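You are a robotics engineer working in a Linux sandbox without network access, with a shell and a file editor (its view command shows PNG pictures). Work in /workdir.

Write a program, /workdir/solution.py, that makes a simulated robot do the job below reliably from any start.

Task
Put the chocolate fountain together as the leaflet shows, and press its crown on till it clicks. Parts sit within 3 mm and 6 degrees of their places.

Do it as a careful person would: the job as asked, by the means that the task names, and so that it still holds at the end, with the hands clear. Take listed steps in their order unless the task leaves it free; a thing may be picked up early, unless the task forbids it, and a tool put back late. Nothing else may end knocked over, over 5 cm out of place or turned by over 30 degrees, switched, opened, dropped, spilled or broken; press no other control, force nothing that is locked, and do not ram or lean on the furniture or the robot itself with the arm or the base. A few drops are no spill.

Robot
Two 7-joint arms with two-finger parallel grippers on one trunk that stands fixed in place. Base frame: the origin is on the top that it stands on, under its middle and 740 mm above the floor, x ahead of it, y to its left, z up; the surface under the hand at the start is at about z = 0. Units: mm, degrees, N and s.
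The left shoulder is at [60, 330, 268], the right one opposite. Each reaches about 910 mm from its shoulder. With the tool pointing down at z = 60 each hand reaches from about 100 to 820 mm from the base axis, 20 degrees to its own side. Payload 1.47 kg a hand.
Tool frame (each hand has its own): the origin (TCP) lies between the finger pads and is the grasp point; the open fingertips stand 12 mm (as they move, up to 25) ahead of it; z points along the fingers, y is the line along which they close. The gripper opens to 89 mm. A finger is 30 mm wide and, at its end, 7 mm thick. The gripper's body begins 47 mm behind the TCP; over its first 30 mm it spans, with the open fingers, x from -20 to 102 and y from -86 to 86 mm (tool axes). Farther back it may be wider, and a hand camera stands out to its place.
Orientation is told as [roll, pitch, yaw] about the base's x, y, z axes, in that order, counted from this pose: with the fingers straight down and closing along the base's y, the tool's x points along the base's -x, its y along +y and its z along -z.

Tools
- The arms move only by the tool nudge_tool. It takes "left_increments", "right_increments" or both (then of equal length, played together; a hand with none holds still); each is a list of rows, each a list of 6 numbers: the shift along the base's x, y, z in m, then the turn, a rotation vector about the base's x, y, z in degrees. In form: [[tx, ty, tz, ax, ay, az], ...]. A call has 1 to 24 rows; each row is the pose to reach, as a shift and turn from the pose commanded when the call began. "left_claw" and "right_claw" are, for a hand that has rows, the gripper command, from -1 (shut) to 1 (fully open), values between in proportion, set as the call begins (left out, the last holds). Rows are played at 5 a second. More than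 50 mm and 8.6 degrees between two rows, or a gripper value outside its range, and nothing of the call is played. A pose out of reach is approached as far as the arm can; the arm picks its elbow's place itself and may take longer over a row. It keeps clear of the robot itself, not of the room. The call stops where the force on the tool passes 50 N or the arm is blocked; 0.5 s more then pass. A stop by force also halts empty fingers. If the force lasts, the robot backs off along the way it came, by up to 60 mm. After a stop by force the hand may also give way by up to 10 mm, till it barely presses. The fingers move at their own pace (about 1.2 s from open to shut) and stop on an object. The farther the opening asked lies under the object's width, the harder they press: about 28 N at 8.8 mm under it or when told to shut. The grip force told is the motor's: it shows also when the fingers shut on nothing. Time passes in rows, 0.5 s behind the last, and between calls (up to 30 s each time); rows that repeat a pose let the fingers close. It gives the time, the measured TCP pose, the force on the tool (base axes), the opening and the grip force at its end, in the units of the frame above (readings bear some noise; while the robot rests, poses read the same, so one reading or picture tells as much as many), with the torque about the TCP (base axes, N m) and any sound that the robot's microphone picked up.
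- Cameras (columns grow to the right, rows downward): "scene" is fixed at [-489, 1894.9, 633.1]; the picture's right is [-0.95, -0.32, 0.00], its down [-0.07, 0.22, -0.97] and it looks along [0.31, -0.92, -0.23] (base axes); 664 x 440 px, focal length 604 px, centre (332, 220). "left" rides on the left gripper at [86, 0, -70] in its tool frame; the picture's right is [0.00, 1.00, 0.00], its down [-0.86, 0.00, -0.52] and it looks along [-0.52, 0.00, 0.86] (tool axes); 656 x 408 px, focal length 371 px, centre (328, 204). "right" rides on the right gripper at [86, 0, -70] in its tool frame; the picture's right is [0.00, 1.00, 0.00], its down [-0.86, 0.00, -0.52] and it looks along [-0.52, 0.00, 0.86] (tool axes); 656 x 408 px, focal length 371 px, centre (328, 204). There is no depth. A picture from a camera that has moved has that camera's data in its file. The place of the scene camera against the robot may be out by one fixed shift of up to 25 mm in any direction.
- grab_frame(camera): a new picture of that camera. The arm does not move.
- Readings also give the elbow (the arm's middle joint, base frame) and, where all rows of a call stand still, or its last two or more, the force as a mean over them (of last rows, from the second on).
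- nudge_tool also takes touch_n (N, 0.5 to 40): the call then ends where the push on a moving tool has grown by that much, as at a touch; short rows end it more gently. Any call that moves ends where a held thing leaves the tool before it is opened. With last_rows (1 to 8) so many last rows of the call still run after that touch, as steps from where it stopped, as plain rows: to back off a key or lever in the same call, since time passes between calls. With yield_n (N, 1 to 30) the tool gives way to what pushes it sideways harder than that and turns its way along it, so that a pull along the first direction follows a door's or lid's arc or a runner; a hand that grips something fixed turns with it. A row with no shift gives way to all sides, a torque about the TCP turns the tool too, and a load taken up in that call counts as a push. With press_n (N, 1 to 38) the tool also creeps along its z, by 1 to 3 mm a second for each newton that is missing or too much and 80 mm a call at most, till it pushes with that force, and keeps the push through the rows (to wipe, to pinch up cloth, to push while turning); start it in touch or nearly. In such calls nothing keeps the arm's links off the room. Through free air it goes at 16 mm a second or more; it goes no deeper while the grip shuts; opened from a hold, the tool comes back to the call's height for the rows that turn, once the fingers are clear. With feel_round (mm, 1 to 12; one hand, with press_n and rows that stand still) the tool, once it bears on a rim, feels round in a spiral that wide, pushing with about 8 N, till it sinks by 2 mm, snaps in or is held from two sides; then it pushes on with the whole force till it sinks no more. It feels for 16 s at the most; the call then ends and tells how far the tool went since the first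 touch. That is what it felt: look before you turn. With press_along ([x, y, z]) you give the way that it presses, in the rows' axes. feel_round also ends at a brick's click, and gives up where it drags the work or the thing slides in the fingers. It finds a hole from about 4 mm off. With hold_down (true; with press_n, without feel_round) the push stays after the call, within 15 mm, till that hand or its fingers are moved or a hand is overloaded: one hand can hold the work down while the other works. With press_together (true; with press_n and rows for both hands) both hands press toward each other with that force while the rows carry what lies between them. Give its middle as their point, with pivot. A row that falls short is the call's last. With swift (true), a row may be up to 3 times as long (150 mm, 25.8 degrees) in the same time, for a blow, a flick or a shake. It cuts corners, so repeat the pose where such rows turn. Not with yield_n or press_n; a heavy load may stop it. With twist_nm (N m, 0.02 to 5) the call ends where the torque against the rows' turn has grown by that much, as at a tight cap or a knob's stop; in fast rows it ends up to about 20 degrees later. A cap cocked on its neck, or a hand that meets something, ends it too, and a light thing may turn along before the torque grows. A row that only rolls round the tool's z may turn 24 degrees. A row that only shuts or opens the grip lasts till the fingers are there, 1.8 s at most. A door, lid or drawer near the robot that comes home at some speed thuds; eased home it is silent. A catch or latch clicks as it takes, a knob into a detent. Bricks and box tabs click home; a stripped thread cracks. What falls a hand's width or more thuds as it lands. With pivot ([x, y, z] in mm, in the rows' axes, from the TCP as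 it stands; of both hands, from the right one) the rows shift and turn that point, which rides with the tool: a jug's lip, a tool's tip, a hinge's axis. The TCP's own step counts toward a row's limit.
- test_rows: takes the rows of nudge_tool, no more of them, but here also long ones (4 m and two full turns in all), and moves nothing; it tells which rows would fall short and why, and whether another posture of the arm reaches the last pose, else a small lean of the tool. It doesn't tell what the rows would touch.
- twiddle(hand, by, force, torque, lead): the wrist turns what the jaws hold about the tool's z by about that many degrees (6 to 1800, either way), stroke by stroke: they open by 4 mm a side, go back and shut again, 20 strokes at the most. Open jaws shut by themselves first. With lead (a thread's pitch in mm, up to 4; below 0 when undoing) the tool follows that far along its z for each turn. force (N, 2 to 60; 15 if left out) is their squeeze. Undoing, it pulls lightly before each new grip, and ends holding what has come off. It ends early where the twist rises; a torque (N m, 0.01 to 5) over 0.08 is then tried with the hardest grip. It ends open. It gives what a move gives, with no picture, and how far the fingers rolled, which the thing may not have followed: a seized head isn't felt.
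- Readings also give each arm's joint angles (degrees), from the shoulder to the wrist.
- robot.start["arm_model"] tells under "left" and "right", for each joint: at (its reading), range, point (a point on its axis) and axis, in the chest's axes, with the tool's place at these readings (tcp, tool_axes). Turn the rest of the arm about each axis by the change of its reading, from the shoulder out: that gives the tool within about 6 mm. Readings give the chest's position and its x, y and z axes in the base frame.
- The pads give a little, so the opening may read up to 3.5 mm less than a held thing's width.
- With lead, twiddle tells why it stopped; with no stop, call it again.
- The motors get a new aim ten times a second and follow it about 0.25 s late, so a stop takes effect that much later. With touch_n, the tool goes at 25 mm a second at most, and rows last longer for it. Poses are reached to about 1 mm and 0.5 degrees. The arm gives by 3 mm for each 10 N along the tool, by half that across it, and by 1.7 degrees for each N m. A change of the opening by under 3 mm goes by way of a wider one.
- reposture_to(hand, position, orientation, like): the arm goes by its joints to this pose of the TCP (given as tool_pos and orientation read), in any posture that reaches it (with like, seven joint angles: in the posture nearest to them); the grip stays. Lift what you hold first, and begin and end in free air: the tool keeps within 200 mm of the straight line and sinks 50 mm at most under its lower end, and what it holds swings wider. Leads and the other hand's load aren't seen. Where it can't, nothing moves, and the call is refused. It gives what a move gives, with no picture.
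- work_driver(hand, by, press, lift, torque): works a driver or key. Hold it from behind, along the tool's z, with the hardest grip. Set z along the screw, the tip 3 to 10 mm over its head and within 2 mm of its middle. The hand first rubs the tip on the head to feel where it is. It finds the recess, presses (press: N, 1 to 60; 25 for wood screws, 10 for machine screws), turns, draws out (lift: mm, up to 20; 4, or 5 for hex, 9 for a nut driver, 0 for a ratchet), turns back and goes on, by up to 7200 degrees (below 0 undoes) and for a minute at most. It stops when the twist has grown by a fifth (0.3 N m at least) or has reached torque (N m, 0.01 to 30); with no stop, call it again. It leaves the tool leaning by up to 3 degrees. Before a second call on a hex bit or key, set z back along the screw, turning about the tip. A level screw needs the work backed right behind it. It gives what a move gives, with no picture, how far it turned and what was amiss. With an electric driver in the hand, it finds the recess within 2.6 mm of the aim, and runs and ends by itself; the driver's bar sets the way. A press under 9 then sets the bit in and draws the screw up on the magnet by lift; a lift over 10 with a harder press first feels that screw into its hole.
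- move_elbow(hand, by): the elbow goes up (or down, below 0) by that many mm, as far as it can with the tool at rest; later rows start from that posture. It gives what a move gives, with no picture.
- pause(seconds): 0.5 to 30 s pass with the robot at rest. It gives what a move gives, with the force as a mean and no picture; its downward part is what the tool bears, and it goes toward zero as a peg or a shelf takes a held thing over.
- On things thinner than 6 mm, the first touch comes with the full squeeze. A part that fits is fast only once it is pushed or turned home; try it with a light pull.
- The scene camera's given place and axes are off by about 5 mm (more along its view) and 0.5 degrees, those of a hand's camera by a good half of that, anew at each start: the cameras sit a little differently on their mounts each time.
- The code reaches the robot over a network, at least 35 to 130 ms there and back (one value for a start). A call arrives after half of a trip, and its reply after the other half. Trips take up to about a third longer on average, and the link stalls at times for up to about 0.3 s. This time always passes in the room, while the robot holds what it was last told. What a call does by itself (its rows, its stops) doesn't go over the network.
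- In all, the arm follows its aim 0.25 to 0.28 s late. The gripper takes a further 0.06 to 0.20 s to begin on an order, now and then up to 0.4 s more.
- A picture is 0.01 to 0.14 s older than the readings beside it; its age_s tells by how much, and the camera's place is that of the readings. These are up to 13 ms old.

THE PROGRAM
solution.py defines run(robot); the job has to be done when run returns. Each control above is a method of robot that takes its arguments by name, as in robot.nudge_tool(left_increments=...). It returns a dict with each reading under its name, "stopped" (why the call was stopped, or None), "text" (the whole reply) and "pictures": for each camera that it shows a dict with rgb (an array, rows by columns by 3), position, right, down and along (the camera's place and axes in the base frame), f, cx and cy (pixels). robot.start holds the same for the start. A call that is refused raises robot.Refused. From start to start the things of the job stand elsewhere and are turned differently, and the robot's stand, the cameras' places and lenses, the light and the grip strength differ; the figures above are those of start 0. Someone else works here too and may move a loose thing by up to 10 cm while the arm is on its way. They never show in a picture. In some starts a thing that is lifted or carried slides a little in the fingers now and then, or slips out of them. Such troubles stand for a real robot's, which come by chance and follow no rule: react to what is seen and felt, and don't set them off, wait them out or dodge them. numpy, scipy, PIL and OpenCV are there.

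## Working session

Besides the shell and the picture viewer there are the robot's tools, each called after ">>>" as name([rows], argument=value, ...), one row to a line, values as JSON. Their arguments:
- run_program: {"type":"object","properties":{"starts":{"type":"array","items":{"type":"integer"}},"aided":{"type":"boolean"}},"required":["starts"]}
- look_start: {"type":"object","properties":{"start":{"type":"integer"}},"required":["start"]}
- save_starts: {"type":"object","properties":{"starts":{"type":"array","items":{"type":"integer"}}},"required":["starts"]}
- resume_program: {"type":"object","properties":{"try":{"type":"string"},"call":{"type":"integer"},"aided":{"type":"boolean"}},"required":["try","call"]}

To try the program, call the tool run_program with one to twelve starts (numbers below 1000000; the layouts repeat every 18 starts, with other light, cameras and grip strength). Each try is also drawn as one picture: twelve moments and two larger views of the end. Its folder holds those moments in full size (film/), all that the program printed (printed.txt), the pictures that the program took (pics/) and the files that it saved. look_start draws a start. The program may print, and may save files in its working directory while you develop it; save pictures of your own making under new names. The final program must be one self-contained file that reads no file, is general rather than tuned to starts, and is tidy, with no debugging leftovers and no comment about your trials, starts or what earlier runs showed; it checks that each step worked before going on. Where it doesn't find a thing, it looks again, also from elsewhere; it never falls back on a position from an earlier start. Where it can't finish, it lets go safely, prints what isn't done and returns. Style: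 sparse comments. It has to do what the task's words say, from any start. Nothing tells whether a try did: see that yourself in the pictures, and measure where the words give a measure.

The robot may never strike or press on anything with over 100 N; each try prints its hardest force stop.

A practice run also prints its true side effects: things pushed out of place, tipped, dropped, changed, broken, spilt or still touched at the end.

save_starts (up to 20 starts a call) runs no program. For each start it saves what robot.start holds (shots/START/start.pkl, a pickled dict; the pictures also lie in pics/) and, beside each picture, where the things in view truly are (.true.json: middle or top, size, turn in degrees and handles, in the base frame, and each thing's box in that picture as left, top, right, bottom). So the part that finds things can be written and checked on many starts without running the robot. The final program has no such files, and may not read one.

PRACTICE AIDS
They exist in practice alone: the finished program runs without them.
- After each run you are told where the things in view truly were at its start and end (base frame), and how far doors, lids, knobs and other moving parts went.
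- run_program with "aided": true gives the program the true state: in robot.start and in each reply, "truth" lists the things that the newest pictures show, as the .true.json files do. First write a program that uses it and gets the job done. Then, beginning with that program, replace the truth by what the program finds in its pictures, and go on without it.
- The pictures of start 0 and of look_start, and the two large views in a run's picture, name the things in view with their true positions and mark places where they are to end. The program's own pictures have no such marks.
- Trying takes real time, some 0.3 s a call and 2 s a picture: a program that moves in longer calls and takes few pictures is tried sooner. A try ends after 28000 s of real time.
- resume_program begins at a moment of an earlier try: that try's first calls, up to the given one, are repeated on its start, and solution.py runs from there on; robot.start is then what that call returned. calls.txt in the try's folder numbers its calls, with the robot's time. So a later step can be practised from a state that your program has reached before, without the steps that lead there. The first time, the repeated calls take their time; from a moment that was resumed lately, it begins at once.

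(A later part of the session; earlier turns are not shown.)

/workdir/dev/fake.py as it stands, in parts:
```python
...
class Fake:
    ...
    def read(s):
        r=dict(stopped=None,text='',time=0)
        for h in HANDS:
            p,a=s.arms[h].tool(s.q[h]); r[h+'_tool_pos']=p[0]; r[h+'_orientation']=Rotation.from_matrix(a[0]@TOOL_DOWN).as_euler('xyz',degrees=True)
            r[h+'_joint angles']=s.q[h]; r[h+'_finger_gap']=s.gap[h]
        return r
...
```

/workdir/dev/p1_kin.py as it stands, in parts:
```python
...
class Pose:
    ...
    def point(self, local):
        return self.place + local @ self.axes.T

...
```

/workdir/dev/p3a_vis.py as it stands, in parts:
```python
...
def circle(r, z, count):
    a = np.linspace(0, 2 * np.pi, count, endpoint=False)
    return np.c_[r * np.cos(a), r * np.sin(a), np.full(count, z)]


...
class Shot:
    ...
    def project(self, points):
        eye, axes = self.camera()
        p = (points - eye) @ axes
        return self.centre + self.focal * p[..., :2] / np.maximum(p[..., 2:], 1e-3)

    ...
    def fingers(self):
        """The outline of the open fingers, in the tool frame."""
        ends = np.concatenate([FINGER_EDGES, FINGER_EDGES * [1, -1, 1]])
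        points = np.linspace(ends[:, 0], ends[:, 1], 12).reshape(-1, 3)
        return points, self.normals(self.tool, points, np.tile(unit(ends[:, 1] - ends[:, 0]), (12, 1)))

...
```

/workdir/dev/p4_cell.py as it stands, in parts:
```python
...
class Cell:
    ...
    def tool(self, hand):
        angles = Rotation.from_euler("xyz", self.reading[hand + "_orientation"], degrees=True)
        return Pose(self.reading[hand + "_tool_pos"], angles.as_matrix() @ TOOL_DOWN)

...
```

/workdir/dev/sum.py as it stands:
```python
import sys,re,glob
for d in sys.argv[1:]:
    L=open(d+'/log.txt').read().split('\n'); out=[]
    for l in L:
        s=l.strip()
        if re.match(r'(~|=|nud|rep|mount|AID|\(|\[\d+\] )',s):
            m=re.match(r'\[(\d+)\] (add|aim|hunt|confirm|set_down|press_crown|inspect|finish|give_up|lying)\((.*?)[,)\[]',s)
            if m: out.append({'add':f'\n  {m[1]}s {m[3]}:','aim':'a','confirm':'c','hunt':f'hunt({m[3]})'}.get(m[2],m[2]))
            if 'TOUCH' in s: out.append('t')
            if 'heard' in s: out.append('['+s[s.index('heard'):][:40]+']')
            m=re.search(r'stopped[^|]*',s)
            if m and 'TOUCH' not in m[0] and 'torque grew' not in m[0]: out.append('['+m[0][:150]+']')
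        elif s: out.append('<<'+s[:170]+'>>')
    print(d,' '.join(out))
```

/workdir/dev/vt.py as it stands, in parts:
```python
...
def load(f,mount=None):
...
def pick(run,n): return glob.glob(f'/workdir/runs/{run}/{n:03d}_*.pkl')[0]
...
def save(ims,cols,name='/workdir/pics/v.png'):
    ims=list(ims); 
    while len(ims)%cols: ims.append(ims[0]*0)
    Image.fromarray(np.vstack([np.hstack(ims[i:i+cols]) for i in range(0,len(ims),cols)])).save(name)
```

```bash
cd /workdir && python dev/sum.py runs/015_start* && grep -n -A25 "add(column" runs/015_start0/log.txt | head -90 | cut -c1-220
```

```text
runs/015_start0 hunt(column) c hunt(auger) c hunt(crown) c 
  43s basin: inspect a t t t t 
  101s auger: a t t 
  146s column: a <<>> Trying again: the fountain has moved.>> 
  174s column: inspect a <<>> Trying again: the fountain has moved.>> 
  192s column: inspect a <<>> Trying again: the fountain has moved.>> 
  210s column: inspect a <<>> Trying again: the fountain has moved.>> 
  229s column: inspect a <<>> Trying again: the fountain has moved.>> 
  247s column: inspect a <<>> Trying again: the fountain has moved.>> 
  264s column: inspect a <<>> Trying again: the fountain has moved.>> 
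  282s column: inspect a <<>> Trying again: the fountain has moved.>> <<>> Not done: too many attempts failed.>> <<cpu 41>>
runs/015_start10 hunt(column) c hunt(auger) c hunt(crown) 
  31s basin: inspect a t t t 
  87s auger: <<>> Trying again: the auger is not where it was.>> 
  110s auger: hunt(auger) c c c a t 
  180s column: a t 
  221s large tier: a t 
  263s medium tier: a t 
  300s small tier: a t 
  340s crown: a t [heard: snap] <<cpu 47>>
runs/015_start11 hunt(column) c hunt(auger) c hunt(crown) c 
  36s basin: inspect <<>> Trying again: the base is not where it was.>> 
  52s basin: inspect hunt(base) a <<>> Trying again: the fountain has moved.>> 
  97s basin: inspect <<REFUSED it found no way there; nothing moved>> <<REFUSED it found no way there; nothing moved>> <<REFUSED it found no way there; nothing moved>> <<REFUSED it found no way there; nothing moved>> <<REFUSED it found no way there; nothing moved>> <<REFUSED it found no way there; nothing moved>> <<>> Trying again: the left arm finds no way.>> 
  111s basin: inspect <<REFUSED it found no way there; nothing moved>> a <<>> Trying again: the fountain has moved.>> 
  134s basin: inspect <<REFUSED it found no way there; nothing moved>> <<REFUSED it found no way there; nothing moved>> <<REFUSED it found no way there; nothing moved>> <<REFUSED it found no way there; nothing moved>> <<REFUSED it found no way there; nothing moved>> <<REFUSED it found no way there; nothing moved>> <<>> Trying again: the left arm finds no way.>> 
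  145s basin: inspect <<REFUSED it found no way there; nothing moved>> <<REFUSED it found no way there; nothing moved>> <<REFUSED it found no way there; nothing moved>> <<REFUSED it found no way there; nothing moved>> <<REFUSED it found no way there; nothing moved>> <<REFUSED it found no way there; nothing moved>> <<>> Trying again: the left arm finds no way.>> 
  151s basin: inspect <<REFUSED it found no way there; nothing moved>> <<REFUSED it found no way there; nothing moved>> <<REFUSED it found no way there; nothing moved>> <<REFUSED it found no way there; nothing moved>> <<REFUSED it found no way there; nothing moved>> <<REFUSED it found no way there; nothing moved>> <<>> Trying again: the left arm finds no way.>> 
  158s basin: inspect <<REFUSED it found no way there; nothing moved>> <<REFUSED it found no way there; nothing moved>> <<REFUSED it found no way there; nothing moved>> <<REFUSED it found no way there; nothing moved>> <<REFUSED it found no way there; nothing moved>> <<REFUSED it found no way there; nothing moved>> <<>> Trying again: the left arm finds no way.>> <<>> Not done: too many attempts failed.>> <<cpu 52>>
runs/015_start6 hunt(column) c hunt(auger) c hunt(crown) c 
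  35s basin: inspect a t 
  87s auger: a t t t t 
  136s column: <<>> Trying again: the column is not where it was.>> 
  154s column: hunt(column) c a t t t 
  206s large tier: a <<>> Trying again: the fountain has moved.>> 
  239s large tier: inspect a t 
  271s medium tier: a t 
  307s small tier: a t 
  344s crown: <<>> Trying again: the crown has moved.>> 
  363s crown: a t [heard: snap] <<cpu 42>>
runs/015_start8 hunt(column) c hunt(auger) c hunt(crown) 
  29s basin: inspect <<REFUSED it found no way there; nothing moved>> <<REFUSED it found no way there; nothing moved>> <<REFUSED it found no way there; nothing moved>> a t t 
  86s auger: a t t 
  136s column: a t 
  180s large tier: a t 
  225s medium tier: a t 
  262s small tier: a t 
  300s crown: a t [heard: snap] <<cpu 33>>
runs/015_start9 hunt(column) c hunt(auger) c hunt(crown) 
  31s basin: inspect a t t t t t t a t t 
  115s auger: a t t 
  172s column: a t 
  215s large tier: a t 
  254s medium tier: a t 
  296s small tier: [stopped in row 8 (right hand): the held thing left the tool] <<>> Trying again: the small tier slipped out of the fingers.>> 
  317s small tier: hunt(small tier) a t 
  354s crown: a t [heard: snap] <<cpu 38>>
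148:[146] add(column)
149-  [146] take(column)
150-    [146] reach_for(column)
151-      rep l [175.8, 299.1, 217.6] [0.2, 55.1, -15.0] F [-0.8, -0.1, -0.3] gap 35.9 [85, -44, -64, 144, -12, 113, -145]    
152-      nud l [175.9, 299.1, 217.6] [0.3, 55.1, -14.9] F [-0.4, 1.2, -0.8] gap 59.5     
153-    [153] watch(left,column)
154-      ~watch #30 column[167.7, 302.3, 2.0]t0.3 share 0.58 n 153 err [0.  0.3 2. ] tilt 0 yaw -125.0
155-      ~watch #31 column[167.7, 302.4, 2.0]t0.3 share 0.58 n 152 err [0.1 0.3 2. ] tilt 0 yaw -125.0
156-    nud l [175.1, 300.5, 180.4] [-0.5, 54.9, -15.5] F [0.7, 0.1, 0.5] gap 59.5     
157-    [156] watch(left,column)
158-      ~watch #32 column[167.4, 302.6, -0.2]t0.2 share 0.66 n 168 err [-0.4  0.5 -0.2] tilt 0 yaw -125.0
159-      ~watch #33 column[167.7, 302.6, -1.1]t0.1 share 0.67 n 167 err [-0.3  0.4 -1.1] tilt 0 yaw -125.0
160-    ~take #33 column[167.8, 302.5, -0.7]t0.1 share 0.62 n 346 err [-0.2  0.4 -0.7] tilt 0 yaw -125.0
161-    nud l [176.1, 300.2, 138.2] [0.2, 55.2, -14.9] F [0.6, -0.4, 0.9] gap 59.5     
162-    ~take #34 column[168.4, 302.1, -1.2]t0.2 share 0.68 n 233 err [ 0.1  0.  -1.2] tilt 0 yaw -125.0
163-    nud l [176.0, 300.1, 138.3] [0.2, 55.2, -14.9] F [-0.1, 0.5, -0.2] gap 34.1     
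164-    ~check_load #35 column[168.1, 302.8, -1.1]t0.2 share 0.63 n 226 err [-0.1  0.6 -1.1] tilt 0 yaw -125.0
165-    ~check_load #35 column[164.2, 302.9, -1.3]t1.4 share 0.66 n 186 err [-2.   0.7 -1.3] tilt 0 yaw -125.0
166-    nud l [175.6, 300.2, 218.5] [0.2, 55.0, -14.8] F [0.0, 0.8, -0.9] gap 34.1  foot [168.2 302.8  79.1]   
167-  [166] bring(left)
168-    rep l [239.4, 41.5, 424.6] [0.1, 60.1, 26.3] F [0.4, -0.1, -0.2] gap 34.1 [102, -28, -62, 112, 33, 101, -105] foot [221.1  33.  286.4]   
169-    rep l [282.0, -69.1, 394.3] [-0.1, 55.4, 44.6] F [-0.1, -1.0, -1.0] gap 34.1 [118, -25, -68, 113, 33, 74, -94] foot [275.6 -75.2 254.9]   
170-  [170] insert(left)
171-    [170] aim(left)
172-      ~check_load #36 column[274.5, -75.6, 254.8]t0.6 share 0.60 n 224 err [-0.8 -0.3 -1.2] tilt 0 yaw -65.0
173-      ~aim #36 basin[275.5, -74.3, 56.0]t0.0 share 0.00 n 4 err [-0.5 -1.3 -0.5] tilt 0 yaw 60.0
--
179:[174] add(column)
180-  [174] inspect()
181-    [174] park(left,.)
182-      rep l [359.8, 199.9, 420.1] [-0.8, 54.8, 29.2] F [0.7, 0.1, -1.1] gap 34.1 [108, -35, -82, 94, 16, 118, -110] foot [352.6 195.4 280.5]   
183-    rep r [291.5, -65.1, 268.0] [-0.1, 14.8, -150.0] F [0.5, -1.5, -0.5] gap 89.0 [62, -36, -9, 146, -13, 57, 30]    
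184-    [179] watch(right,basin)
185-      ~watch #37 basin[276.6, -72.8, 56.0]t0.0 share 0.68 n 198 err [ 0.6  0.2 -0.5] tilt 0 yaw 60.0
186-      ~watch #38 basin[276.6, -72.8, 56.0]t0.0 share 0.68 n 194 err [ 0.6  0.2 -0.5] tilt 0 yaw 60.0
187-    rep r [288.1, -79.7, 248.6] [0.0, 14.9, 150.1] F [0.5, -0.2, 0.5] gap 89.0 [27, -32, 26, 141, -2, 65, 80]    
188-    [183] watch(right,basin)
189-      ~watch #39 basin[277.0, -73.4, 56.0]t0.0 share 0.67 n 211 err [ 1.  -0.4 -0.5] tilt 0 yaw 60.0
190-      ~watch #40 basin[276.7, -73.3, 56.0]t0.0 share 0.65 n 203 err [ 0.7 -0.3 -0.5] tilt 0 yaw 60.0
191-    ~inspect #40 basin[276.7, -73.1, 56.0]t0.0 share 0.66 n 398 err [ 0.7 -0.1 -0.5] tilt 0 yaw 60.0
192-  [184] bring(left)
193-    [184] park(right,.)
194-      rep r [329.9, -340.5, 379.9] [-0.1, 14.9, 90.1] F [0.4, 0.3, -0.3] gap 89.0 [-7, -40, 12, 126, -8, 93, 91]    
195-    rep l [282.9, -67.3, 394.6] [-0.7, 54.9, 44.3] F [-0.4, 0.6, -0.3] gap 34.1 [117, -25, -68, 113, 33, 74, -94] foot [276.9 -73.5 255. ]   
196-  [188] insert(left)
197-    [188] aim(left)
198-      ~check_load #41 column[277.0, -73.4, 255.0]t0.1 share 0.60 n 225 err [-0.1 -0.3 -1. ] tilt 1 yaw -65.0
199-      ~aim #41 basin[276.7, -73.1, 56.0]t0.0 share 0.00 n 9 err [ 0.7 -0.1 -0.5] tilt 0 yaw 60.0
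200-      ~aim #41 basin[272.8, -83.3, 56.0]t0.0 share 0.27 n 29 err [ -3.2 -10.3  -0.5] tilt 0 yaw 60.0
201->> Trying again: the fountain has moved.
202-[191] back_off(left)
203-  nud l [282.6, -67.0, 415.0] [-0.6, 54.8, 44.3] F [0.6, 0.2, -1.6] gap 34.1  foot [276.7 -72.8 275.4]   
204-[192] back_off(right)
205:[192] add(column)
206-  [192] inspect()
207-    [192] park(left,.)
208-      rep l [360.1, 199.6, 420.2] [-0.4, 54.7, 29.5] F [-0.4, -0.7, -0.8] gap 34.1 [109, -35, -83, 93, 16, 118, -110] foot [353.  195.9 280.6]   
209-    rep r [285.5, -89.0, 267.8] [0.1, 15.5, 119.9] F [0.0, 0.8, -0.3] gap 89.0 [13, -30, 36, 134, 2, 76, 104]    
210-    [196] watch(right,basin)
211-      ~watch #42 basin[276.3, -74.6, 56.0]t0.0 share 0.69 n 201 err [ 0.3 -1.6 -0.5] tilt 0 yaw 60.0
212-      ~watch #43 basin[276.2, -73.5, 56.0]t0.0 share 0.69 n 194 err [ 0.2 -0.5 -0.5] tilt 0 yaw 60.0
213-    rep r [289.5, -73.5, 249.1] [-0.1, 14.9, -179.8] F [0.8, -1.0, 0.4] gap 89.0 [42, -34, 11, 146, -6, 58, 55]    
214-    [200] watch(right,basin)
215-      ~watch #44 basin[277.4, -73.1, 56.0]t0.0 share 0.62 n 211 err [ 1.4 -0.1 -0.5] tilt 0 yaw 60.0
216-      ~watch #45 basin[277.5, -73.1, 56.0]t0.0 share 0.61 n 203 err [ 1.5 -0.1 -0.5] tilt 0 yaw 60.0
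217-    ~inspect #45 basin[276.6, -73.3, 56.0]t0.0 share 0.63 n 400 err [ 0.6 -0.3 -0.5] tilt 0 yaw 60.0
218-  [202] bring(left)
219-    [202] park(right,.)
220-      rep r [330.2, -339.4, 379.2] [0.1, 15.1, 135.1] F [0.2, 0.7, -0.2] gap 89.0 [11, -48, -1, 134, -13, 86, 55]    
221-    rep l [282.8, -68.3, 394.8] [-0.7, 54.8, 44.2] F [0.6, 0.9, -1.4] gap 34.1 [118, -25, -68, 113, 33, 74, -94] foot [277.  -74.2 255.2]   
222-  [206] insert(left)
223-    [206] aim(left)
224-      ~check_load #46 column[277.2, -74.1, 255.2]t0.1 share 0.61 n 225 err [-0.  -0.1 -0.8] tilt 1 yaw -65.0
225-      ~aim #46 basin[276.6, -73.3, 56.0]t0.0 share 0.00 n 8 err [ 0.6 -0.3 -0.5] tilt 0 yaw 60.0
226-      ~aim #46 basin[273.5, -82.3, 56.0]t0.0 share 0.30 n 23 err [-2.5 -9.3 -0.5] tilt 0 yaw 60.0
227->> Trying again: the fountain has moved.
228-[209] back_off(left)
229-  nud l [282.9, -67.0, 415.1] [-0.7, 54.9, 44.2] F [0.2, -0.1, -0.8] gap 34.1  foot [277.1 -73.  275.5]   
230-[210] back_off(right)
231:[210] add(column)
232-  [210] inspect()
233-    [210] park(left,.)
234-      rep l [359.9, 199.7, 420.6] [-0.5, 54.9, 29.4] F [0.4, -0.6, -1.4] gap 34.1 [109, -35, -83, 93, 16, 118, -110] foot [352.6 195.7 281. ]   
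235-    rep r [293.2, -83.4, 268.2] [-0.1, 15.1, 149.7] F [-0.2, -0.3, -0.7] gap 89.0 [27, -32, 24, 139, -3, 68, 80]    
236-    [215] watch(right,basin)
237-      ~watch #47 basin[276.8, -73.7, 56.0]t0.0 share 0.67 n 199 err [ 0.8 -0.7 -0.5] tilt 0 yaw 60.0
238-      ~watch #48 basin[276.7, -73.7, 56.0]t0.0 share 0.66 n 194 err [ 0.7 -0.7 -0.5] tilt 0 yaw 60.0
239-    rep r [276.7, -87.1, 248.9] [0.1, 15.0, 90.0] F [0.2, 0.0, 0.6] gap 89.0 [0, -29, 47, 131, 10, 80, 128]    
240-    [219] watch(right,basin)
241-      ~watch #49 basin[275.7, -73.7, 56.0]t0.0 share 0.66 n 207 err [-0.3 -0.7 -0.5] tilt 0 yaw 60.0
```

```bash
cd /workdir && cut -c1-230 runs/015_start11/log.txt | tail -n 130
```

```text
      ~watch #17 base[170.4, -4.2, 0.0]t0.0 share 0.54 n 311 err [0.4 0.8 0. ] tilt 0 yaw 139.0
      ~watch #18 base[170.5, -4.0, 0.0]t0.0 share 0.54 n 311 err [0.5 1.  0. ] tilt 0 yaw 139.0
    rep r [164.6, 6.6, 249.2] [0.0, 15.1, -59.9] F [-0.4, 0.9, 0.1] gap 88.9 [9, -46, 44, 142, 47, 76, -88]    
    [62] watch(right,base)
      ~watch #19 base[173.2, -4.8, 0.0]t0.0 share 0.59 n 274 err [3.2 0.2 0. ] tilt 0 yaw 139.0
      ~watch #20 base[173.0, -4.9, 0.0]t0.0 share 0.58 n 274 err [3.  0.1 0. ] tilt 0 yaw 139.0
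    ~inspect #20 base[170.7, -4.1, 0.0]t0.0 share 0.45 n 587 err [0.7 0.9 0. ] tilt 0 yaw 139.0
  [63] take(basin)
    [63] reach_for(basin)
      [63] park(right,.)
        rep r [360.5, -200.3, 420.7] [0.1, 15.3, -90.0] F [-0.5, -0.3, -0.3] gap 88.9 [-15, -32, 17, 114, 24, 96, -87]    
      rep l [450.6, 654.4, 180.3] [-33.5, -15.9, 123.4] F [0.7, -0.4, -0.1] gap 88.8 [16, -5, -58, 140, -62, 13, -47]    
      rep l [445.3, 459.0, 108.9] [-31.1, -11.0, 86.0] F [-0.5, 0.8, 0.6] gap 88.8 [42, -13, -77, 153, -100, 0, -35]    
      rep l [323.4, 277.8, 110.6] [0.0, 0.0, -15.0] F [0.1, -0.1, -0.3] gap 88.8 [87, 51, -102, 144, -124, -65, -68]    
      nud l [323.6, 277.8, 111.0] [-0.1, 0.0, -15.0] F [-0.2, -0.4, -0.4] gap 51.7     
    [74] watch(left,basin)
      ~watch #21 basin[319.7, 276.7, 4.3]t0.2 share 0.73 n 287 err [-1.3  0.7 -0.2] tilt 0 yaw 95.0
      ~watch #22 basin[319.8, 276.7, 4.3]t0.1 share 0.73 n 287 err [-1.2  0.7 -0.2] tilt 0 yaw 95.0
    nud l [319.7, 276.8, 75.1] [-0.1, 0.0, -15.0] F [-0.2, 0.0, -0.2] gap 51.7     
    [77] watch(left,basin)
      ~watch #23 basin[319.8, 276.7, 4.2]t0.1 share 0.68 n 361 err [-1.2  0.8 -0.3] tilt 0 yaw 95.0
      ~watch #24 basin[319.9, 276.7, 4.1]t0.3 share 0.67 n 359 err [-1.1  0.8 -0.4] tilt 0 yaw 95.0
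    ~take #24 basin[319.8, 276.7, 4.3]t0.1 share 0.70 n 645 err [-1.2  0.8 -0.2] tilt 0 yaw 95.0
    nud l [319.6, 277.0, 33.1] [-0.1, 0.0, -15.0] F [-0.3, -0.3, -0.3] gap 51.7     
    ~take #25 basin[320.8, 276.5, 4.2]t0.3 share 0.80 n 254 err [-0.1  0.5 -0.3] tilt 0 yaw 95.0
    nud l [320.0, 276.9, 33.3] [0.2, -0.1, -15.0] F [0.4, 0.2, 0.1] gap 26.4     
    ~check_load #26 basin[320.5, 277.0, 4.7]t0.5 share 0.66 n 235 err [-0.6  0.9  0.2] tilt 0 yaw 94.0
    ~check_load #26 basin[320.6, 276.7, 4.9]t0.5 share 0.65 n 236 err [-0.6  0.8  0.4] tilt 0 yaw 94.0
    nud l [320.4, 276.1, 113.8] [0.3, -0.2, -15.0] F [0.7, 0.5, -1.9] gap 26.4  foot [321.  276.2  85.2]   
  [87] bring(left)
    [87] park(right,.,.)
      rep r [379.4, -124.6, 247.1] [0.1, -25.1, 150.1] F [-0.1, -0.3, -0.6] gap 88.9 [-1, -6, 21, 120, 21, 83, 44]    
    rep l [349.1, 123.3, 151.3] [3.7, -6.7, -79.9] F [-1.2, -0.1, -1.8] gap 26.4 [104, 28, -89, 126, -138, -54, -88] foot [351.7 120.  123. ]   
    rep l [170.8, -3.8, 198.7] [-0.1, 0.3, -149.9] F [-0.6, 0.1, -2.0] gap 26.4 [137, 31, -86, 115, -147, -67, -113] foot [170.6  -4.  170.1]   
  [94] insert(left)
    [94] aim(left)
      ~check_load #27 basin[170.6, -4.1, 170.3]t0.2 share 0.69 n 237 err [0.6 1.  0.8] tilt 0 yaw -41.0
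      ~aim #28 base[159.9, -5.8, 0.0]t0.0 share 0.48 n 182 err [-10.1  -0.8   0. ] tilt 0 yaw 139.0
>> Trying again: the fountain has moved.
[97] back_off(left)
[97] back_off(right)
[97] add(basin)
  [97] inspect()
    [97] park(left,.)
REFUSED it found no way there; nothing moved
      rep l [97.0, -71.7, 483.1] [-17.9, -73.7, -111.5] F [0.0, -0.9, -2.0] gap 26.1 [118, -18, -61, 115, -116, -64, -94] foot [ 79.5 -92.9 475.9]   
      rep l [430.6, 293.1, 649.4] [-89.8, 5.1, 81.6] F [0.0, 0.1, -1.6] gap 26.1 [-48, -44, 8, 119, -96, -51, 24] foot [458.8 289.4 649.1]   
REFUSED it found no way there; nothing moved
REFUSED it found no way there; nothing moved
REFUSED it found no way there; nothing moved
REFUSED it found no way there; nothing moved
REFUSED it found no way there; nothing moved
>> Trying again: the left arm finds no way.
[111] back_off(left)
[111] back_off(right)
[111] add(basin)
  [111] inspect()
    rep r [188.9, -4.7, 268.4] [0.1, 15.2, 180.0] F [-0.7, 0.5, -0.5] gap 88.9 [24, -41, 43, 139, 15, 67, 56]    
    [114] watch(right,base)
      ~watch #29 base[167.8, -8.3, 0.0]t0.0 share 0.57 n 259 err [-2.2 -3.3  0. ] tilt 0 yaw 139.0
      ~watch #30 base[167.5, -8.1, 0.0]t0.0 share 0.57 n 256 err [-2.5 -3.1  0. ] tilt 0 yaw 139.0
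    rep r [173.6, -19.2, 249.1] [-0.1, 15.0, 120.1] F [0.7, 0.3, 0.1] gap 88.9 [14, -34, 52, 131, 14, 79, 116]    
    [118] watch(right,base)
      ~watch #31 base[167.7, -5.5, 0.0]t0.0 share 0.60 n 276 err [-2.3 -0.5  0. ] tilt 0 yaw 139.0
      ~watch #32 base[167.7, -5.1, 0.0]t0.0 share 0.61 n 276 err [-2.3 -0.1  0. ] tilt 0 yaw 139.0
    ~inspect #32 base[167.7, -7.5, 0.0]t0.0 share 0.50 n 531 err [-2.3 -2.5  0. ] tilt 0 yaw 139.0
  [119] bring(left)
    [119] park(right,.,.)
      rep r [376.1, -128.1, 247.0] [0.3, -25.1, 149.8] F [-0.6, -0.3, 0.2] gap 88.9 [4, -7, 16, 121, 21, 83, 44]    
REFUSED it found no way there; nothing moved
    rep l [350.0, 47.7, 282.2] [-2.9, -26.5, -40.7] F [0.6, 0.7, -1.4] gap 26.1 [-45, -30, 62, 120, -133, -58, -43] foot [359.1  38.2 257. ]   
    rep l [167.9, -7.4, 198.5] [-0.3, 0.0, -164.9] F [-0.3, 0.0, -2.2] gap 26.1 [-44, -30, 95, 114, -147, -67, -127] foot [167.5  -7.6 170.1]   
  [131] insert(left)
    [131] aim(left)
      ~check_load #33 basin[167.5, -7.4, 169.3]t0.6 share 0.72 n 245 err [ 0.4  0.4 -0.2] tilt 0 yaw -59.0
      ~aim #34 base[160.6, -5.6, 0.0]t0.0 share 0.48 n 181 err [-9.4 -0.6  0. ] tilt 0 yaw 139.0
>> Trying again: the fountain has moved.
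[134] back_off(left)
[134] back_off(right)
[134] add(basin)
  [134] inspect()
    [134] park(left,.)
      rep l [422.8, 210.9, 376.3] [79.6, 2.2, -81.7] F [-0.3, 0.3, -1.2] gap 26.1 [-31, -70, 38, 150, -126, -15, -111] foot [451.2 214.8 371.1]   
REFUSED it found no way there; nothing moved
REFUSED it found no way there; nothing moved
REFUSED it found no way there; nothing moved
REFUSED it found no way there; nothing moved
REFUSED it found no way there; nothing moved
REFUSED it found no way there; nothing moved
>> Trying again: the left arm finds no way.
[145] back_off(left)
[145] back_off(right)
[145] add(basin)
  [145] inspect()
    [145] park(left,.)
REFUSED it found no way there; nothing moved
REFUSED it found no way there; nothing moved
REFUSED it found no way there; nothing moved
REFUSED it found no way there; nothing moved
REFUSED it found no way there; nothing moved
REFUSED it found no way there; nothing moved
>> Trying again: the left arm finds no way.
[151] back_off(left)
[151] back_off(right)
[151] add(basin)
  [151] inspect()
    [151] park(left,.)
REFUSED it found no way there; nothing moved
REFUSED it found no way there; nothing moved
REFUSED it found no way there; nothing moved
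REFUSED it found no way there; nothing moved
REFUSED it found no way there; nothing moved
REFUSED it found no way there; nothing moved
>> Trying again: the left arm finds no way.
[158] back_off(left)
[158] back_off(right)
[158] add(basin)
  [158] inspect()
    [158] park(left,.)
REFUSED it found no way there; nothing moved
REFUSED it found no way there; nothing moved
REFUSED it found no way there; nothing moved
REFUSED it found no way there; nothing moved
REFUSED it found no way there; nothing moved
REFUSED it found no way there; nothing moved
>> Trying again: the left arm finds no way.
[164] back_off(left)
[164] back_off(right)
>> Not done: too many attempts failed.
cpu 52
```

```bash
cd /workdir && cat dev/vt.py dev/fk.sh; ls dev; head -45 runs/015_start11/log.txt | cut -c1-230
```

```text
import pickle,glob,sys,time
for _f in sorted(glob.glob('/workdir/dev/p[0-9]*.py')): exec(open(_f).read())
from PIL import Image
np.set_printoptions(precision=2,suppress=True,linewidth=200)
_START=pickle.load(open('/workdir/shots/0/start.pkl','rb'))
class _R:
    def __init__(s): s.start=_START
def load(f,mount=None):
    d=pickle.load(open(f,'rb')); r=_R(); c=Cell(r); c.reading=d['read']; h=d['cam']
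    c.mounts[h]=d['mount'] if mount is None else mount
    r.grab_frame=lambda camera:{'pictures':{camera:d}}
    s=c.look(h); s.d=d; s.cell=c; s.hand=h; s.file=f
    s.things={n:Pose(p,a,n) for n,p,a in d['things']}
    s.truth={n:Pose(np.array(t['centre'])-UP*SHAPES[n].height/2,None,n) for n in SHAPES for k,t in d['truth'].items() if n in k and 'tray' not in k}
    s.raw={n:t for n in SHAPES for k,t in d['truth'].items() if n in k and 'tray' not in k}
    return s
def pick(run,n): return glob.glob(f'/workdir/runs/{run}/{n:03d}_*.pkl')[0]
def draw(s,parts,k=2,others=(),gain=1.0):
    im=cv2.resize((255*(s.rgb/255.)**gain).astype('u1'),None,fx=k,fy=k,interpolation=cv2.INTER_CUBIC)
    for p,col in parts:
        pts,_=s.outline(p,others)
        for u in s.project(p.point(pts)): cv2.circle(im,tuple(np.round(((u+.5)*k-.5)*8).astype(int)),8,col,-1,cv2.LINE_AA,3)
    return im
def save(ims,cols,name='/workdir/pics/v.png'):
    ims=list(ims); 
    while len(ims)%cols: ims.append(ims[0]*0)
    Image.fromarray(np.vstack([np.hstack(ims[i:i+cols]) for i in range(0,len(ims),cols)])).save(name)
#!/bin/bash
cd /workdir; (OMP_NUM_THREADS=1 python dev/fake.py "range(0,18,2)" $1 > /tmp/a.txt 2>&1 & OMP_NUM_THREADS=1 python dev/fake.py "range(1,18,2)" $1 > /tmp/b.txt 2>&1; wait; cat /tmp/a.txt /tmp/b.txt | uniq | cut -c1-260 | head -60)
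cal6.pkl
cal6b.pkl
crop.py
d1.py
d2.py
d3.py
e1.py
e2.py
e3.py
e4.py
fake.py
fk.sh
g1.py
gv.py
k1.py
k2.py
k3.py
lib0.py
mont.py
mounts.pkl
mounts2.pkl
old_p5_job.txt
p1_kin.py
p2_plan.py
p3a_vis.py
p3b_find.py
p4_cell.py
p5_find.py
p6_job.py
sum.py
t1.py
t10.py
t11.py
t12.py
t13.py
t14.py
t15.py
t16.py
t17.py
t18.py
t19.py
t2.py
t20.py
t21.py
t3.py
t4.py
t5.py
t6.py
t7.py
t8.py
t9.py
vt.py
x_aid.py
x_bot.py
x_log.py
[0] survey()
  nud l [389.2, 43.7, 319.3] [0.0, 0.0, 0.0] F [0.8, 0.5, 0.4] gap 88.8     
  nud r [473.1, -291.6, 266.3] [0.0, 0.0, 0.0] F [-0.1, 0.4, -0.5] gap 88.9     
  rep r [352.9, -216.9, 250.5] [-7.5, 20.7, -108.7] F [-0.7, -0.1, 0.9] gap 88.9 [-17, -37, 19, 146, 35, 74, -86]    
  rep r [268.3, -348.5, 335.3] [0.0, 31.2, -150.0] F [-0.1, 0.7, 0.0] gap 88.9 [-34, -75, -2, 155, 26, 86, -63]    
  rep l [259.1, 135.9, 335.5] [0.0, 31.0, 75.2] F [0.1, 0.5, 0.2] gap 88.8 [23, -48, -3, 144, 29, 82, -88]    
  rep l [264.3, 360.3, 336.2] [0.1, 31.2, 165.0] F [0.7, -0.9, 0.5] gap 88.8 [-41, -81, 1, 157, 27, 86, -53]    
  rep r [259.8, -145.2, 335.8] [0.2, 30.9, -74.8] F [0.0, -0.2, 0.4] gap 88.9 [0, -49, 10, 142, 38, 92, -100]    
  mount [[0.78, -4.11, 3.35, -1.06, 1.09, 2.29], [-0.94, -1.43, -1.06, 0.29, -0.27, -0.1]]
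  [14] candidates(.,basin)
    = basin[324.3, 277.6, 1.0]t0.2! true [321.0, 276.0, 23.0]
  [14] candidates(.,base)
    = base[181.4, -3.0, 0.0]t0.0! true [170.0, -5.0, 45.0]
  [14] candidates(.,large tier)
    = large tier[359.5, -228.5, 3.2]t0.9! large tier[501.7, -84.9, 2.5]t0.3 true [353.0, -220.0, 23.0]
  [14] candidates(.,medium tier)
    = medium tier[228.6, -319.5, 0.7]t0.5! medium tier[169.7, 480.8, -0.1]t0.1 medium tier[500.2, -80.1, 3.0]t0.1 true [227.0, -317.0, 23.0]
  [14] candidates(.,small tier)
    = small tier[222.0, -196.2, -0.3]t0.7! small tier[172.7, 481.5, 1.1]t0.1 small tier[506.6, -84.4, 2.4]t0.2 true [215.0, -195.0, 23.0]
  mount [[-0.43, -3.45, 2.07, -1.07, 1.06, 1.22], [-1.01, -1.54, -1.01, 0.23, -0.24, -0.11]]
  [14] hunt(column,.)
    [14] candidates(.,column)
      = column[205.4, 447.5, -0.9]t0.3 column[200.6, 452.6, -0.2]t0.1 column[562.8, -372.8, 0.0]t0.1 true [204.0, 447.0, 73.0]
    [14] confirm(column[205.4, 447.5, -0.9]t0.3)
      rep l [281.0, 468.0, 275.3] [0.0, -0.2, -164.8] F [0.1, -0.8, 0.3] gap 88.8 [-29, -44, -2, 146, -1, 79, -15]    
      [24] candidates(.,column)
        = column[205.7, 447.6, 0.9]t0.1 column[177.3, 439.5, 1.8]t0.1 column[-24.7, 207.6, 0.0]t0.0 column[153.8, 433.1, 4.2]t0.7 true [204.0, 447.0, 73.0]
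      ~confirm #5 column[205.3, 447.5, -0.4]t0.3 share 0.66 n 235 err [ 0.9  0.4 -0.4] tilt 0 yaw 7.0
      ~confirm #5 column[205.5, 447.6, 0.2]t0.2 share 0.65 n 235 err [1.2 0.4 0.2] tilt 0 yaw 7.0
      ~confirm #5 column[177.4, 439.6, 1.8]t0.1 share 0.37 n 225 err [-26.8  -7.4   1.8] tilt 0 yaw 7.0
      = column[205.3, 447.5, -0.4]t0.3
  [24] hunt(auger,.)
    [24] candidates(.,auger)
      = auger[196.3, 184.7, 6.4]t0.2 true [196.0, 186.0, 81.0]
    [24] confirm(auger[196.3, 184.7, 6.4]t0.2)
      rep l [273.4, 164.1, 283.1] [-0.2, -0.1, 165.1] F [1.0, 0.0, 0.0] gap 88.8 [12, -45, 19, 143, 13, 81, 8]    
      [31] candidates(.,auger)
        = auger[197.5, 185.9, 7.9]t0.1 true [196.0, 186.0, 81.0]
      ~confirm #6 auger[197.6, 185.8, 7.2]t0.2 share 0.55 n 148 err [ 1.3  0.  -0.8] tilt 0 yaw 95.0
      ~confirm #6 auger[198.0, 185.7, 8.0]t0.2 share 0.57 n 147 err [ 1.8 -0.1  0. ] tilt 0 yaw 95.0
      = auger[198.0, 185.7, 8.0]t0.2
  [31] hunt(crown,.)
    [31] candidates(.,crown)
      = crown[96.8, -185.8, 3.9]t0.0 crown[506.2, -84.2, 3.9]t0.2 crown[489.2, 427.2, 0.9]t0.0 crown[496.2, 477.6, 3.0]t0.0 true [92.0, -189.0, 14.0]
    [31] confirm(crown[96.8, -185.8, 3.9]t0.0)
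```

```bash
cd /workdir && sed -n 45,75p runs/015_start11/log.txt | cut -c1-200; grep -h mount runs/01[345]_start*/log.txt | awk 'NR%2==0'; cat > dev/u1.py <<'E'
exec(open('/workdir/dev/vt.py').read())
ims=[]
for n in (1,4):
    s=load(pick('015_start11',n)); 
    im=cv2.resize(s.rgb,None,fx=2,fy=2,interpolation=cv2.INTER_CUBIC)
    pts,_=s.fingers()
    for u in s.project(s.tool.point(pts)): cv2.circle(im,tuple(np.round(((u+.5)*2-.5)*8).astype(int)),8,(255,0,0),-1,cv2.LINE_AA,3)
    ims.append(im)
save(ims,1)
E
python dev/u1.py
```

```text
    [31] confirm(crown[96.8, -185.8, 3.9]t0.0)
      rep r [215.4, -117.1, 188.3] [0.2, 60.2, 30.0] F [-0.1, -0.2, 0.0] gap 88.9 [-20, 32, 69, 118, -2, 106, -148]    
      [36] candidates(.,crown)
        = crown[93.0, -185.2, 2.5]t0.1! crown[243.1, -265.6, 0.1]t0.0 true [92.0, -189.0, 14.0]
      ~confirm #7 crown[93.0, -185.2, 2.5]t0.1 share 0.75 n 78 err [1.1 3.8 2.5] tilt 0 yaw -75.0
      ~confirm #7 crown[92.7, -185.4, 1.8]t0.2 share 0.75 n 78 err [0.7 3.6 1.8] tilt 0 yaw -75.0
      ~confirm #7 crown[243.2, -265.7, 0.1]t0.0 share 0.24 n 35 err [151.2 -76.7   0.1] tilt 0 yaw -75.0
      = crown[92.7, -185.4, 1.8]t0.2
[36] add(basin)
  [36] inspect()
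    [36] park(left,.)
      rep l [329.7, 340.9, 380.1] [0.3, 14.7, -180.0] F [-0.1, -0.5, -0.3] gap 88.8 [-4, -52, 0, 137, 2, 81, -4]    
    rep r [211.0, 13.2, 266.3] [-0.1, 30.9, 30.2] F [0.5, -0.2, 0.2] gap 88.9 [-20, 25, 90, 108, -4, 96, -135]    
    [40] watch(right,base)
      ~watch #8 base[171.3, -3.6, 0.0]t0.0 share 0.61 n 256 err [1.3 1.4 0. ] tilt 0 yaw 139.0
      ~watch #9 base[170.0, -0.8, 0.0]t0.0 share 0.59 n 259 err [-0.   4.2  0. ] tilt 0 yaw 139.0
      ~watch #10 base[170.4, -3.0, 0.0]t0.0 share 0.60 n 256 err [0.4 2.  0. ] tilt 0 yaw 139.0
      ~watch #11 base[169.9, -0.7, 0.0]t0.0 share 0.59 n 259 err [-0.1  4.3  0. ] tilt 0 yaw 139.0
      ~watch #12 base[170.4, -3.0, 0.0]t0.0 share 0.60 n 256 err [0.4 2.  0. ] tilt 0 yaw 139.0
      ~watch #13 base[169.9, -0.7, 0.0]t0.0 share 0.59 n 259 err [-0.1  4.3  0. ] tilt 0 yaw 139.0
      ~watch #14 base[170.4, -3.1, 0.0]t0.0 share 0.61 n 256 err [0.4 1.9 0. ] tilt 0 yaw 139.0
      ~watch #15 base[169.9, -0.7, 0.0]t0.0 share 0.59 n 259 err [-0.1  4.3  0. ] tilt 0 yaw 139.0
>> Trying again: the base is not where it was.
[52] back_off(left)
[52] back_off(right)
[52] add(basin)
  [52] inspect()
    [52] hunt(base)
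      rep r [82.2, 7.7, 264.3] [-14.2, 42.4, 17.0] F [0.5, -0.1, -0.1] gap 88.9 [-8, 16, 84, 113, 13, 100, -124]    
      rep r [125.6, 25.2, 314.6] [0.2, 14.9, -30.3] F [0.5, 0.0, 1.5] gap 88.9 [28, -32, 33, 128, 32, 82, -99]    
      [56] candidates(.,base)
  mount [[-0.02, -1.39, -4.24, -0.04, 0.03, -0.05], [-0.14, 0.08, -7.28, -0.19, -0.32, 0.31]]
  mount [[-0.55, 0.78, 1.24, 0.11, -0.19, -0.31], [1.6, 1.36, 0.88, -0.38, 0.24, -0.21]]
  mount [[1.6, 1.7, -1.4, -0.61, 0.37, 0.16], [-0.17, -0.47, 0.74, -0.55, 0.19, 0.03]]
      nud l [251.4, -50.4, 228.6] [-0.2, 0.4, -24.5] F [-1.2, 0.4, 0.7] gap 9.9  foot [250.6 -49.9  76. ] Tz 0.02 stopped in row 4 (left hand): the torque grew by the amount asked 
  mount [[0.94, -1.58, 1.95, 0.22, -0.08, 0.21], [-0.35, -1.99, -3.7, 0.48, -0.03, 0.08]]
  mount [[-0.11, -0.58, -4.58, 0.39, 0.07, -0.05], [-0.08, 0.79, -7.53, 0.21, -0.32, 0.37]]
      nud l [275.4, -74.5, 231.9] [0.5, 0.1, 10.1] F [0.1, 0.0, -0.2] gap 9.7  foot [274.8 -73.6  78.6] Tz -0.05 stopped in row 17 (left hand): the torque grew by the amount asked 
  mount [[0.06, -1.59, 4.27, -0.27, 0.22, -0.16], [3.17, -0.13, -0.51, -0.02, 0.22, -0.33]]
  mount [[-0.6, -3.31, 1.92, -1.0, 1.1, 1.15], [-1.04, -1.48, -1.04, 0.26, -0.23, -0.11]]
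  mount [[-1.72, -2.45, -3.12, -0.21, -0.05, -0.2], [2.47, 0.26, -5.75, 0.2, 0.02, -0.11]]
  mount [[-1.7, -1.31, 3.65, -0.33, 0.22, 0.12], [0.58, 2.36, -3.31, 0.14, -0.1, 0.04]]
  mount [[-0.18, -0.6, 1.89, -0.14, -0.15, -0.19], [-1.46, -0.75, 3.69, -0.08, -0.43, 0.16]]
  mount [[-0.74, 1.98, -2.33, -0.64, -0.6, -0.04], [0.2, 0.66, -5.16, 0.02, 0.14, -0.02]]
  mount [[0.1, 0.73, 4.74, -0.72, -0.38, -0.01], [-0.79, -1.5, 2.28, -0.22, 0.18, -0.02]]
  mount [[-0.09, -0.57, -4.59, 0.4, 0.07, -0.04], [-0.12, 0.8, -7.54, 0.21, -0.31, 0.36]]
      nud l [275.9, -74.3, 231.2] [0.2, -0.2, 40.9] F [0.3, -0.3, 0.2] gap 9.8  foot [275.7 -74.1  77.8] Tz 0.00 stopped in row 19 (left hand): the torque grew by the amount asked 
  mount [[0.06, -1.55, 4.24, -0.25, 0.22, -0.16], [3.15, -0.09, -0.53, -0.0, 0.22, -0.34]]
  mount [[0.78, -4.11, 3.35, -1.06, 1.09, 2.29], [-0.94, -1.43, -1.06, 0.29, -0.27, -0.1]]
  mount [[-1.2, -1.68, 3.79, -0.54, 0.01, 0.19], [0.14, 1.67, -3.03, -0.23, 0.09, -0.01]]
      nud l [359.3, -31.5, 234.0] [-0.2, 1.5, 25.6] F [0.0, 0.4, 0.3] gap 9.8  foot [357.9 -32.3  80.8] Tz 0.00 stopped in row 15 (left hand): the torque grew by the amount asked 
  mount [[-1.11, 2.63, -2.55, -0.29, -0.44, -0.07], [0.68, 0.42, -5.08, -0.1, -0.06, 0.04]]
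  mount [[0.08, 0.73, 4.75, -0.72, -0.38, -0.01], [-0.79, -1.5, 2.26, -0.22, 0.18, -0.03]]
      nud r [193.3, 136.1, 231.3] [0.1, 1.2, -65.9] F [0.3, 0.9, 0.2] gap 10.1  foot [193.3 139.3  78.2] Tz 0.03 stopped in row 11 (right hand): the torque grew by the amount asked 
```

View /workdir/pics/v.png

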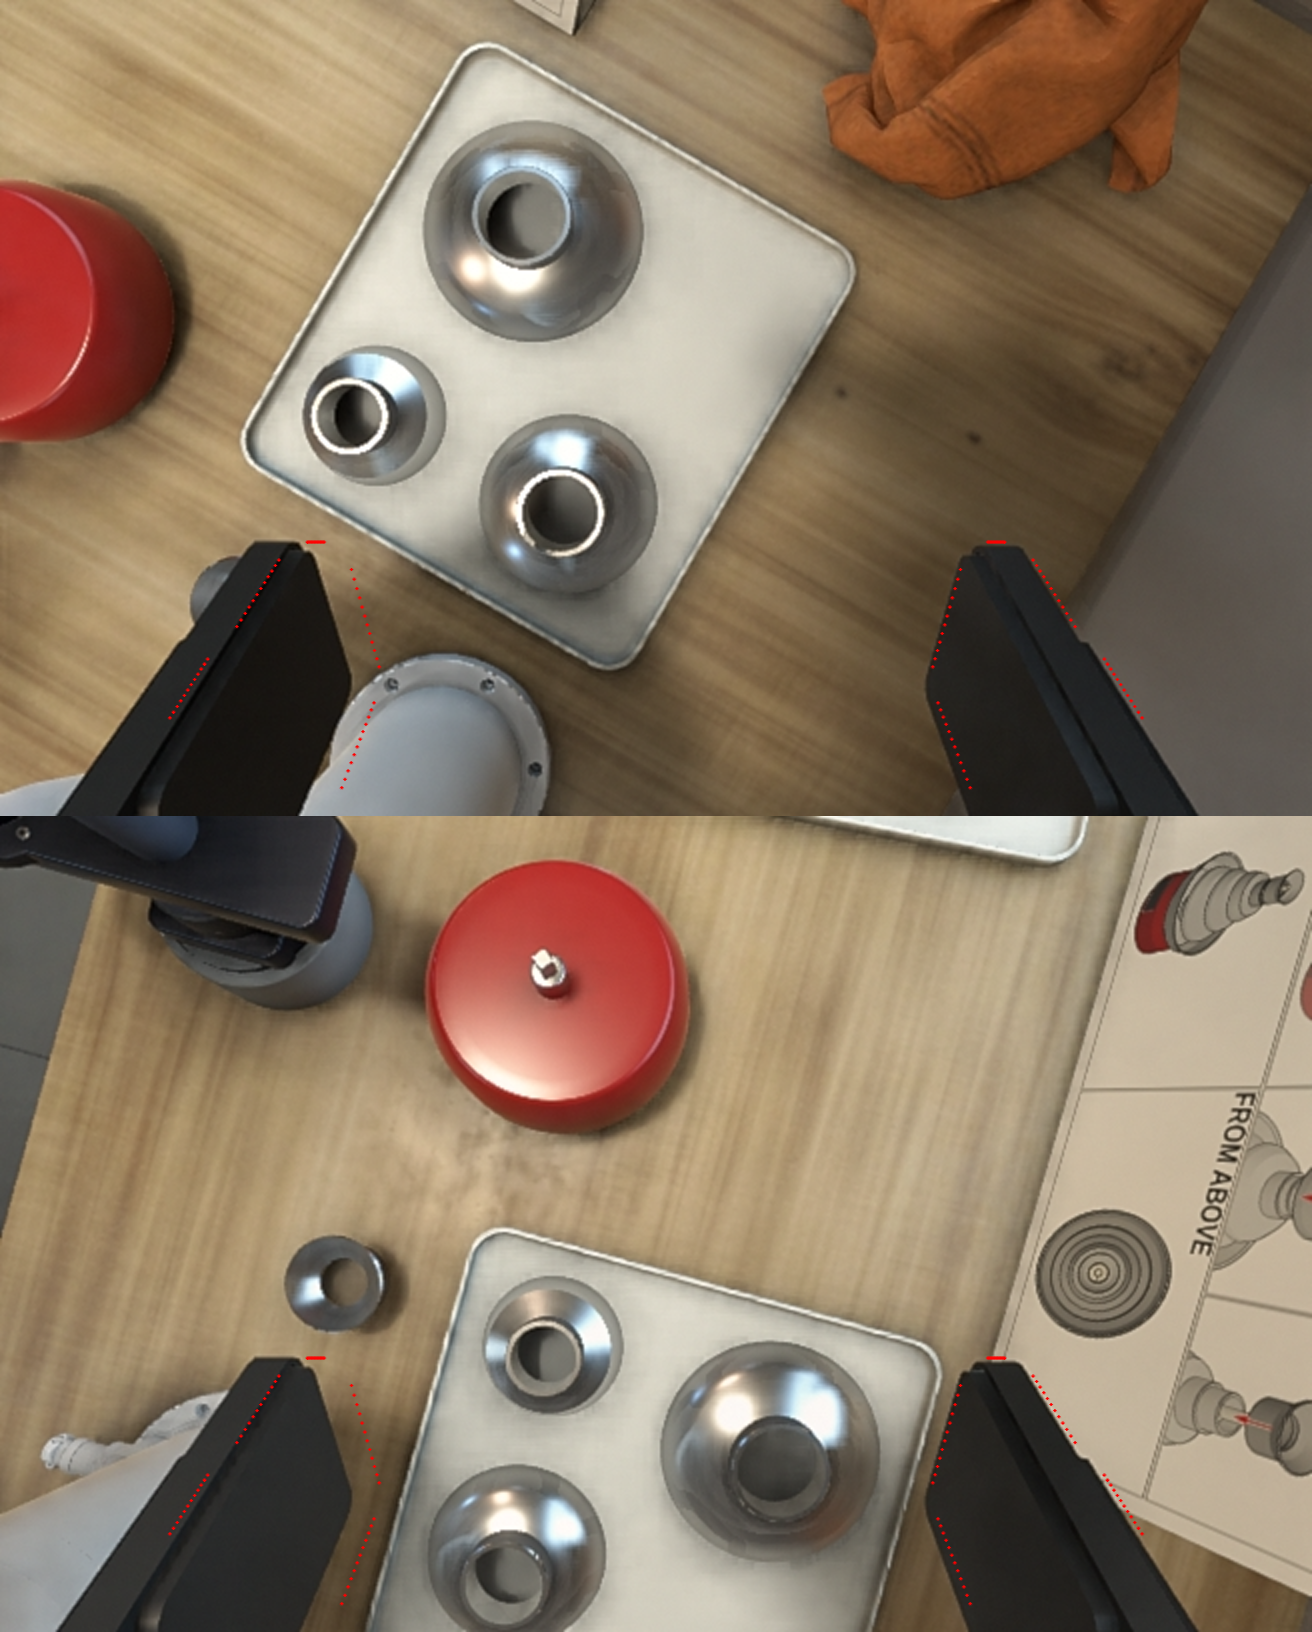

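```bash
cd /workdir && ls runs/015_start8 | grep -v pkl; grep -n -i -B3 -A2 refus runs/015_start8/calls.txt | cut -c1-260 | head -40; grep -B8 -A4 REFUSED runs/015_start8/log.txt | cut -c1-200; grep -c REFUSED runs/01*/log.txt
```

```text
calls.txt
film
film.png
log.txt
pics
printed.txt
solution.py
    nud l [371.1, 405.2, 33.4] [0.2, 0.2, 90.1] F [-0.2, 0.0, 2.5] gap 27.0     
    ~check_load #16 basin[371.1, 404.1, 4.1]t0.0 share 0.73 n 267 err [ 0.   0.1 -0.4] tilt 0 yaw 92.0
    ~check_load #16 basin[371.1, 404.1, 4.1]t0.0 share 0.73 n 267 err [ 0.   0.1 -0.4] tilt 0 yaw 92.0
    nud l [369.9, 405.0, 113.5] [0.3, 0.2, 90.1] F [0.0, -0.7, -1.7] gap 27.0  foot [369.8 403.9  84.2]   
  [60] bring(left)
    [60] park(right,.,.)
      rep r [410.8, -153.5, 247.2] [-0.1, -24.9, 105.1] F [0.1, -0.1, -0.3] gap 88.9 [-24, -19, 33, 132, 37, 72, 68]    
    rep l [386.7, 430.3, 233.6] [22.1, 11.6, 72.2] F [0.5, 0.7, -2.5] gap 27.0 [84, 18, -106, 119, 10, 91, -139] foot [374.3 427.5 207.2]   
REFUSED it found no way there; nothing moved
REFUSED it found no way there; nothing moved
REFUSED it found no way there; nothing moved
    rep l [389.5, 223.4, 250.9] [25.1, 20.6, 47.8] F [-0.1, -0.6, -1.3] gap 27.0 [73, 4, -60, 110, 7, 100, -126] foot [373.4 224.1 226.4]   
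    rep l [349.5, 79.8, 199.5] [0.2, 0.4, 14.9] F [0.2, 0.0, -1.7] gap 27.0 [42, -14, -1, 137, 0, 58, -124] foot [348.3  79.5 170.2]   
  [70] insert(left)
    [70] aim(left)
runs/013_start0/log.txt:0
runs/013_start13/log.txt:0
runs/013_start4/log.txt:0
runs/013_start5/log.txt:0
runs/014_start0/log.txt:0
runs/014_start10/log.txt:0
runs/014_start11/log.txt:0
runs/014_start12/log.txt:0
runs/014_start6/log.txt:0
runs/014_start7/log.txt:0
runs/014_start8/log.txt:0
runs/014_start9/log.txt:0
runs/015_start0/log.txt:0
runs/015_start10/log.txt:0
runs/015_start11/log.txt:31
runs/015_start6/log.txt:0
runs/015_start8/log.txt:3
runs/015_start9/log.txt:0
```

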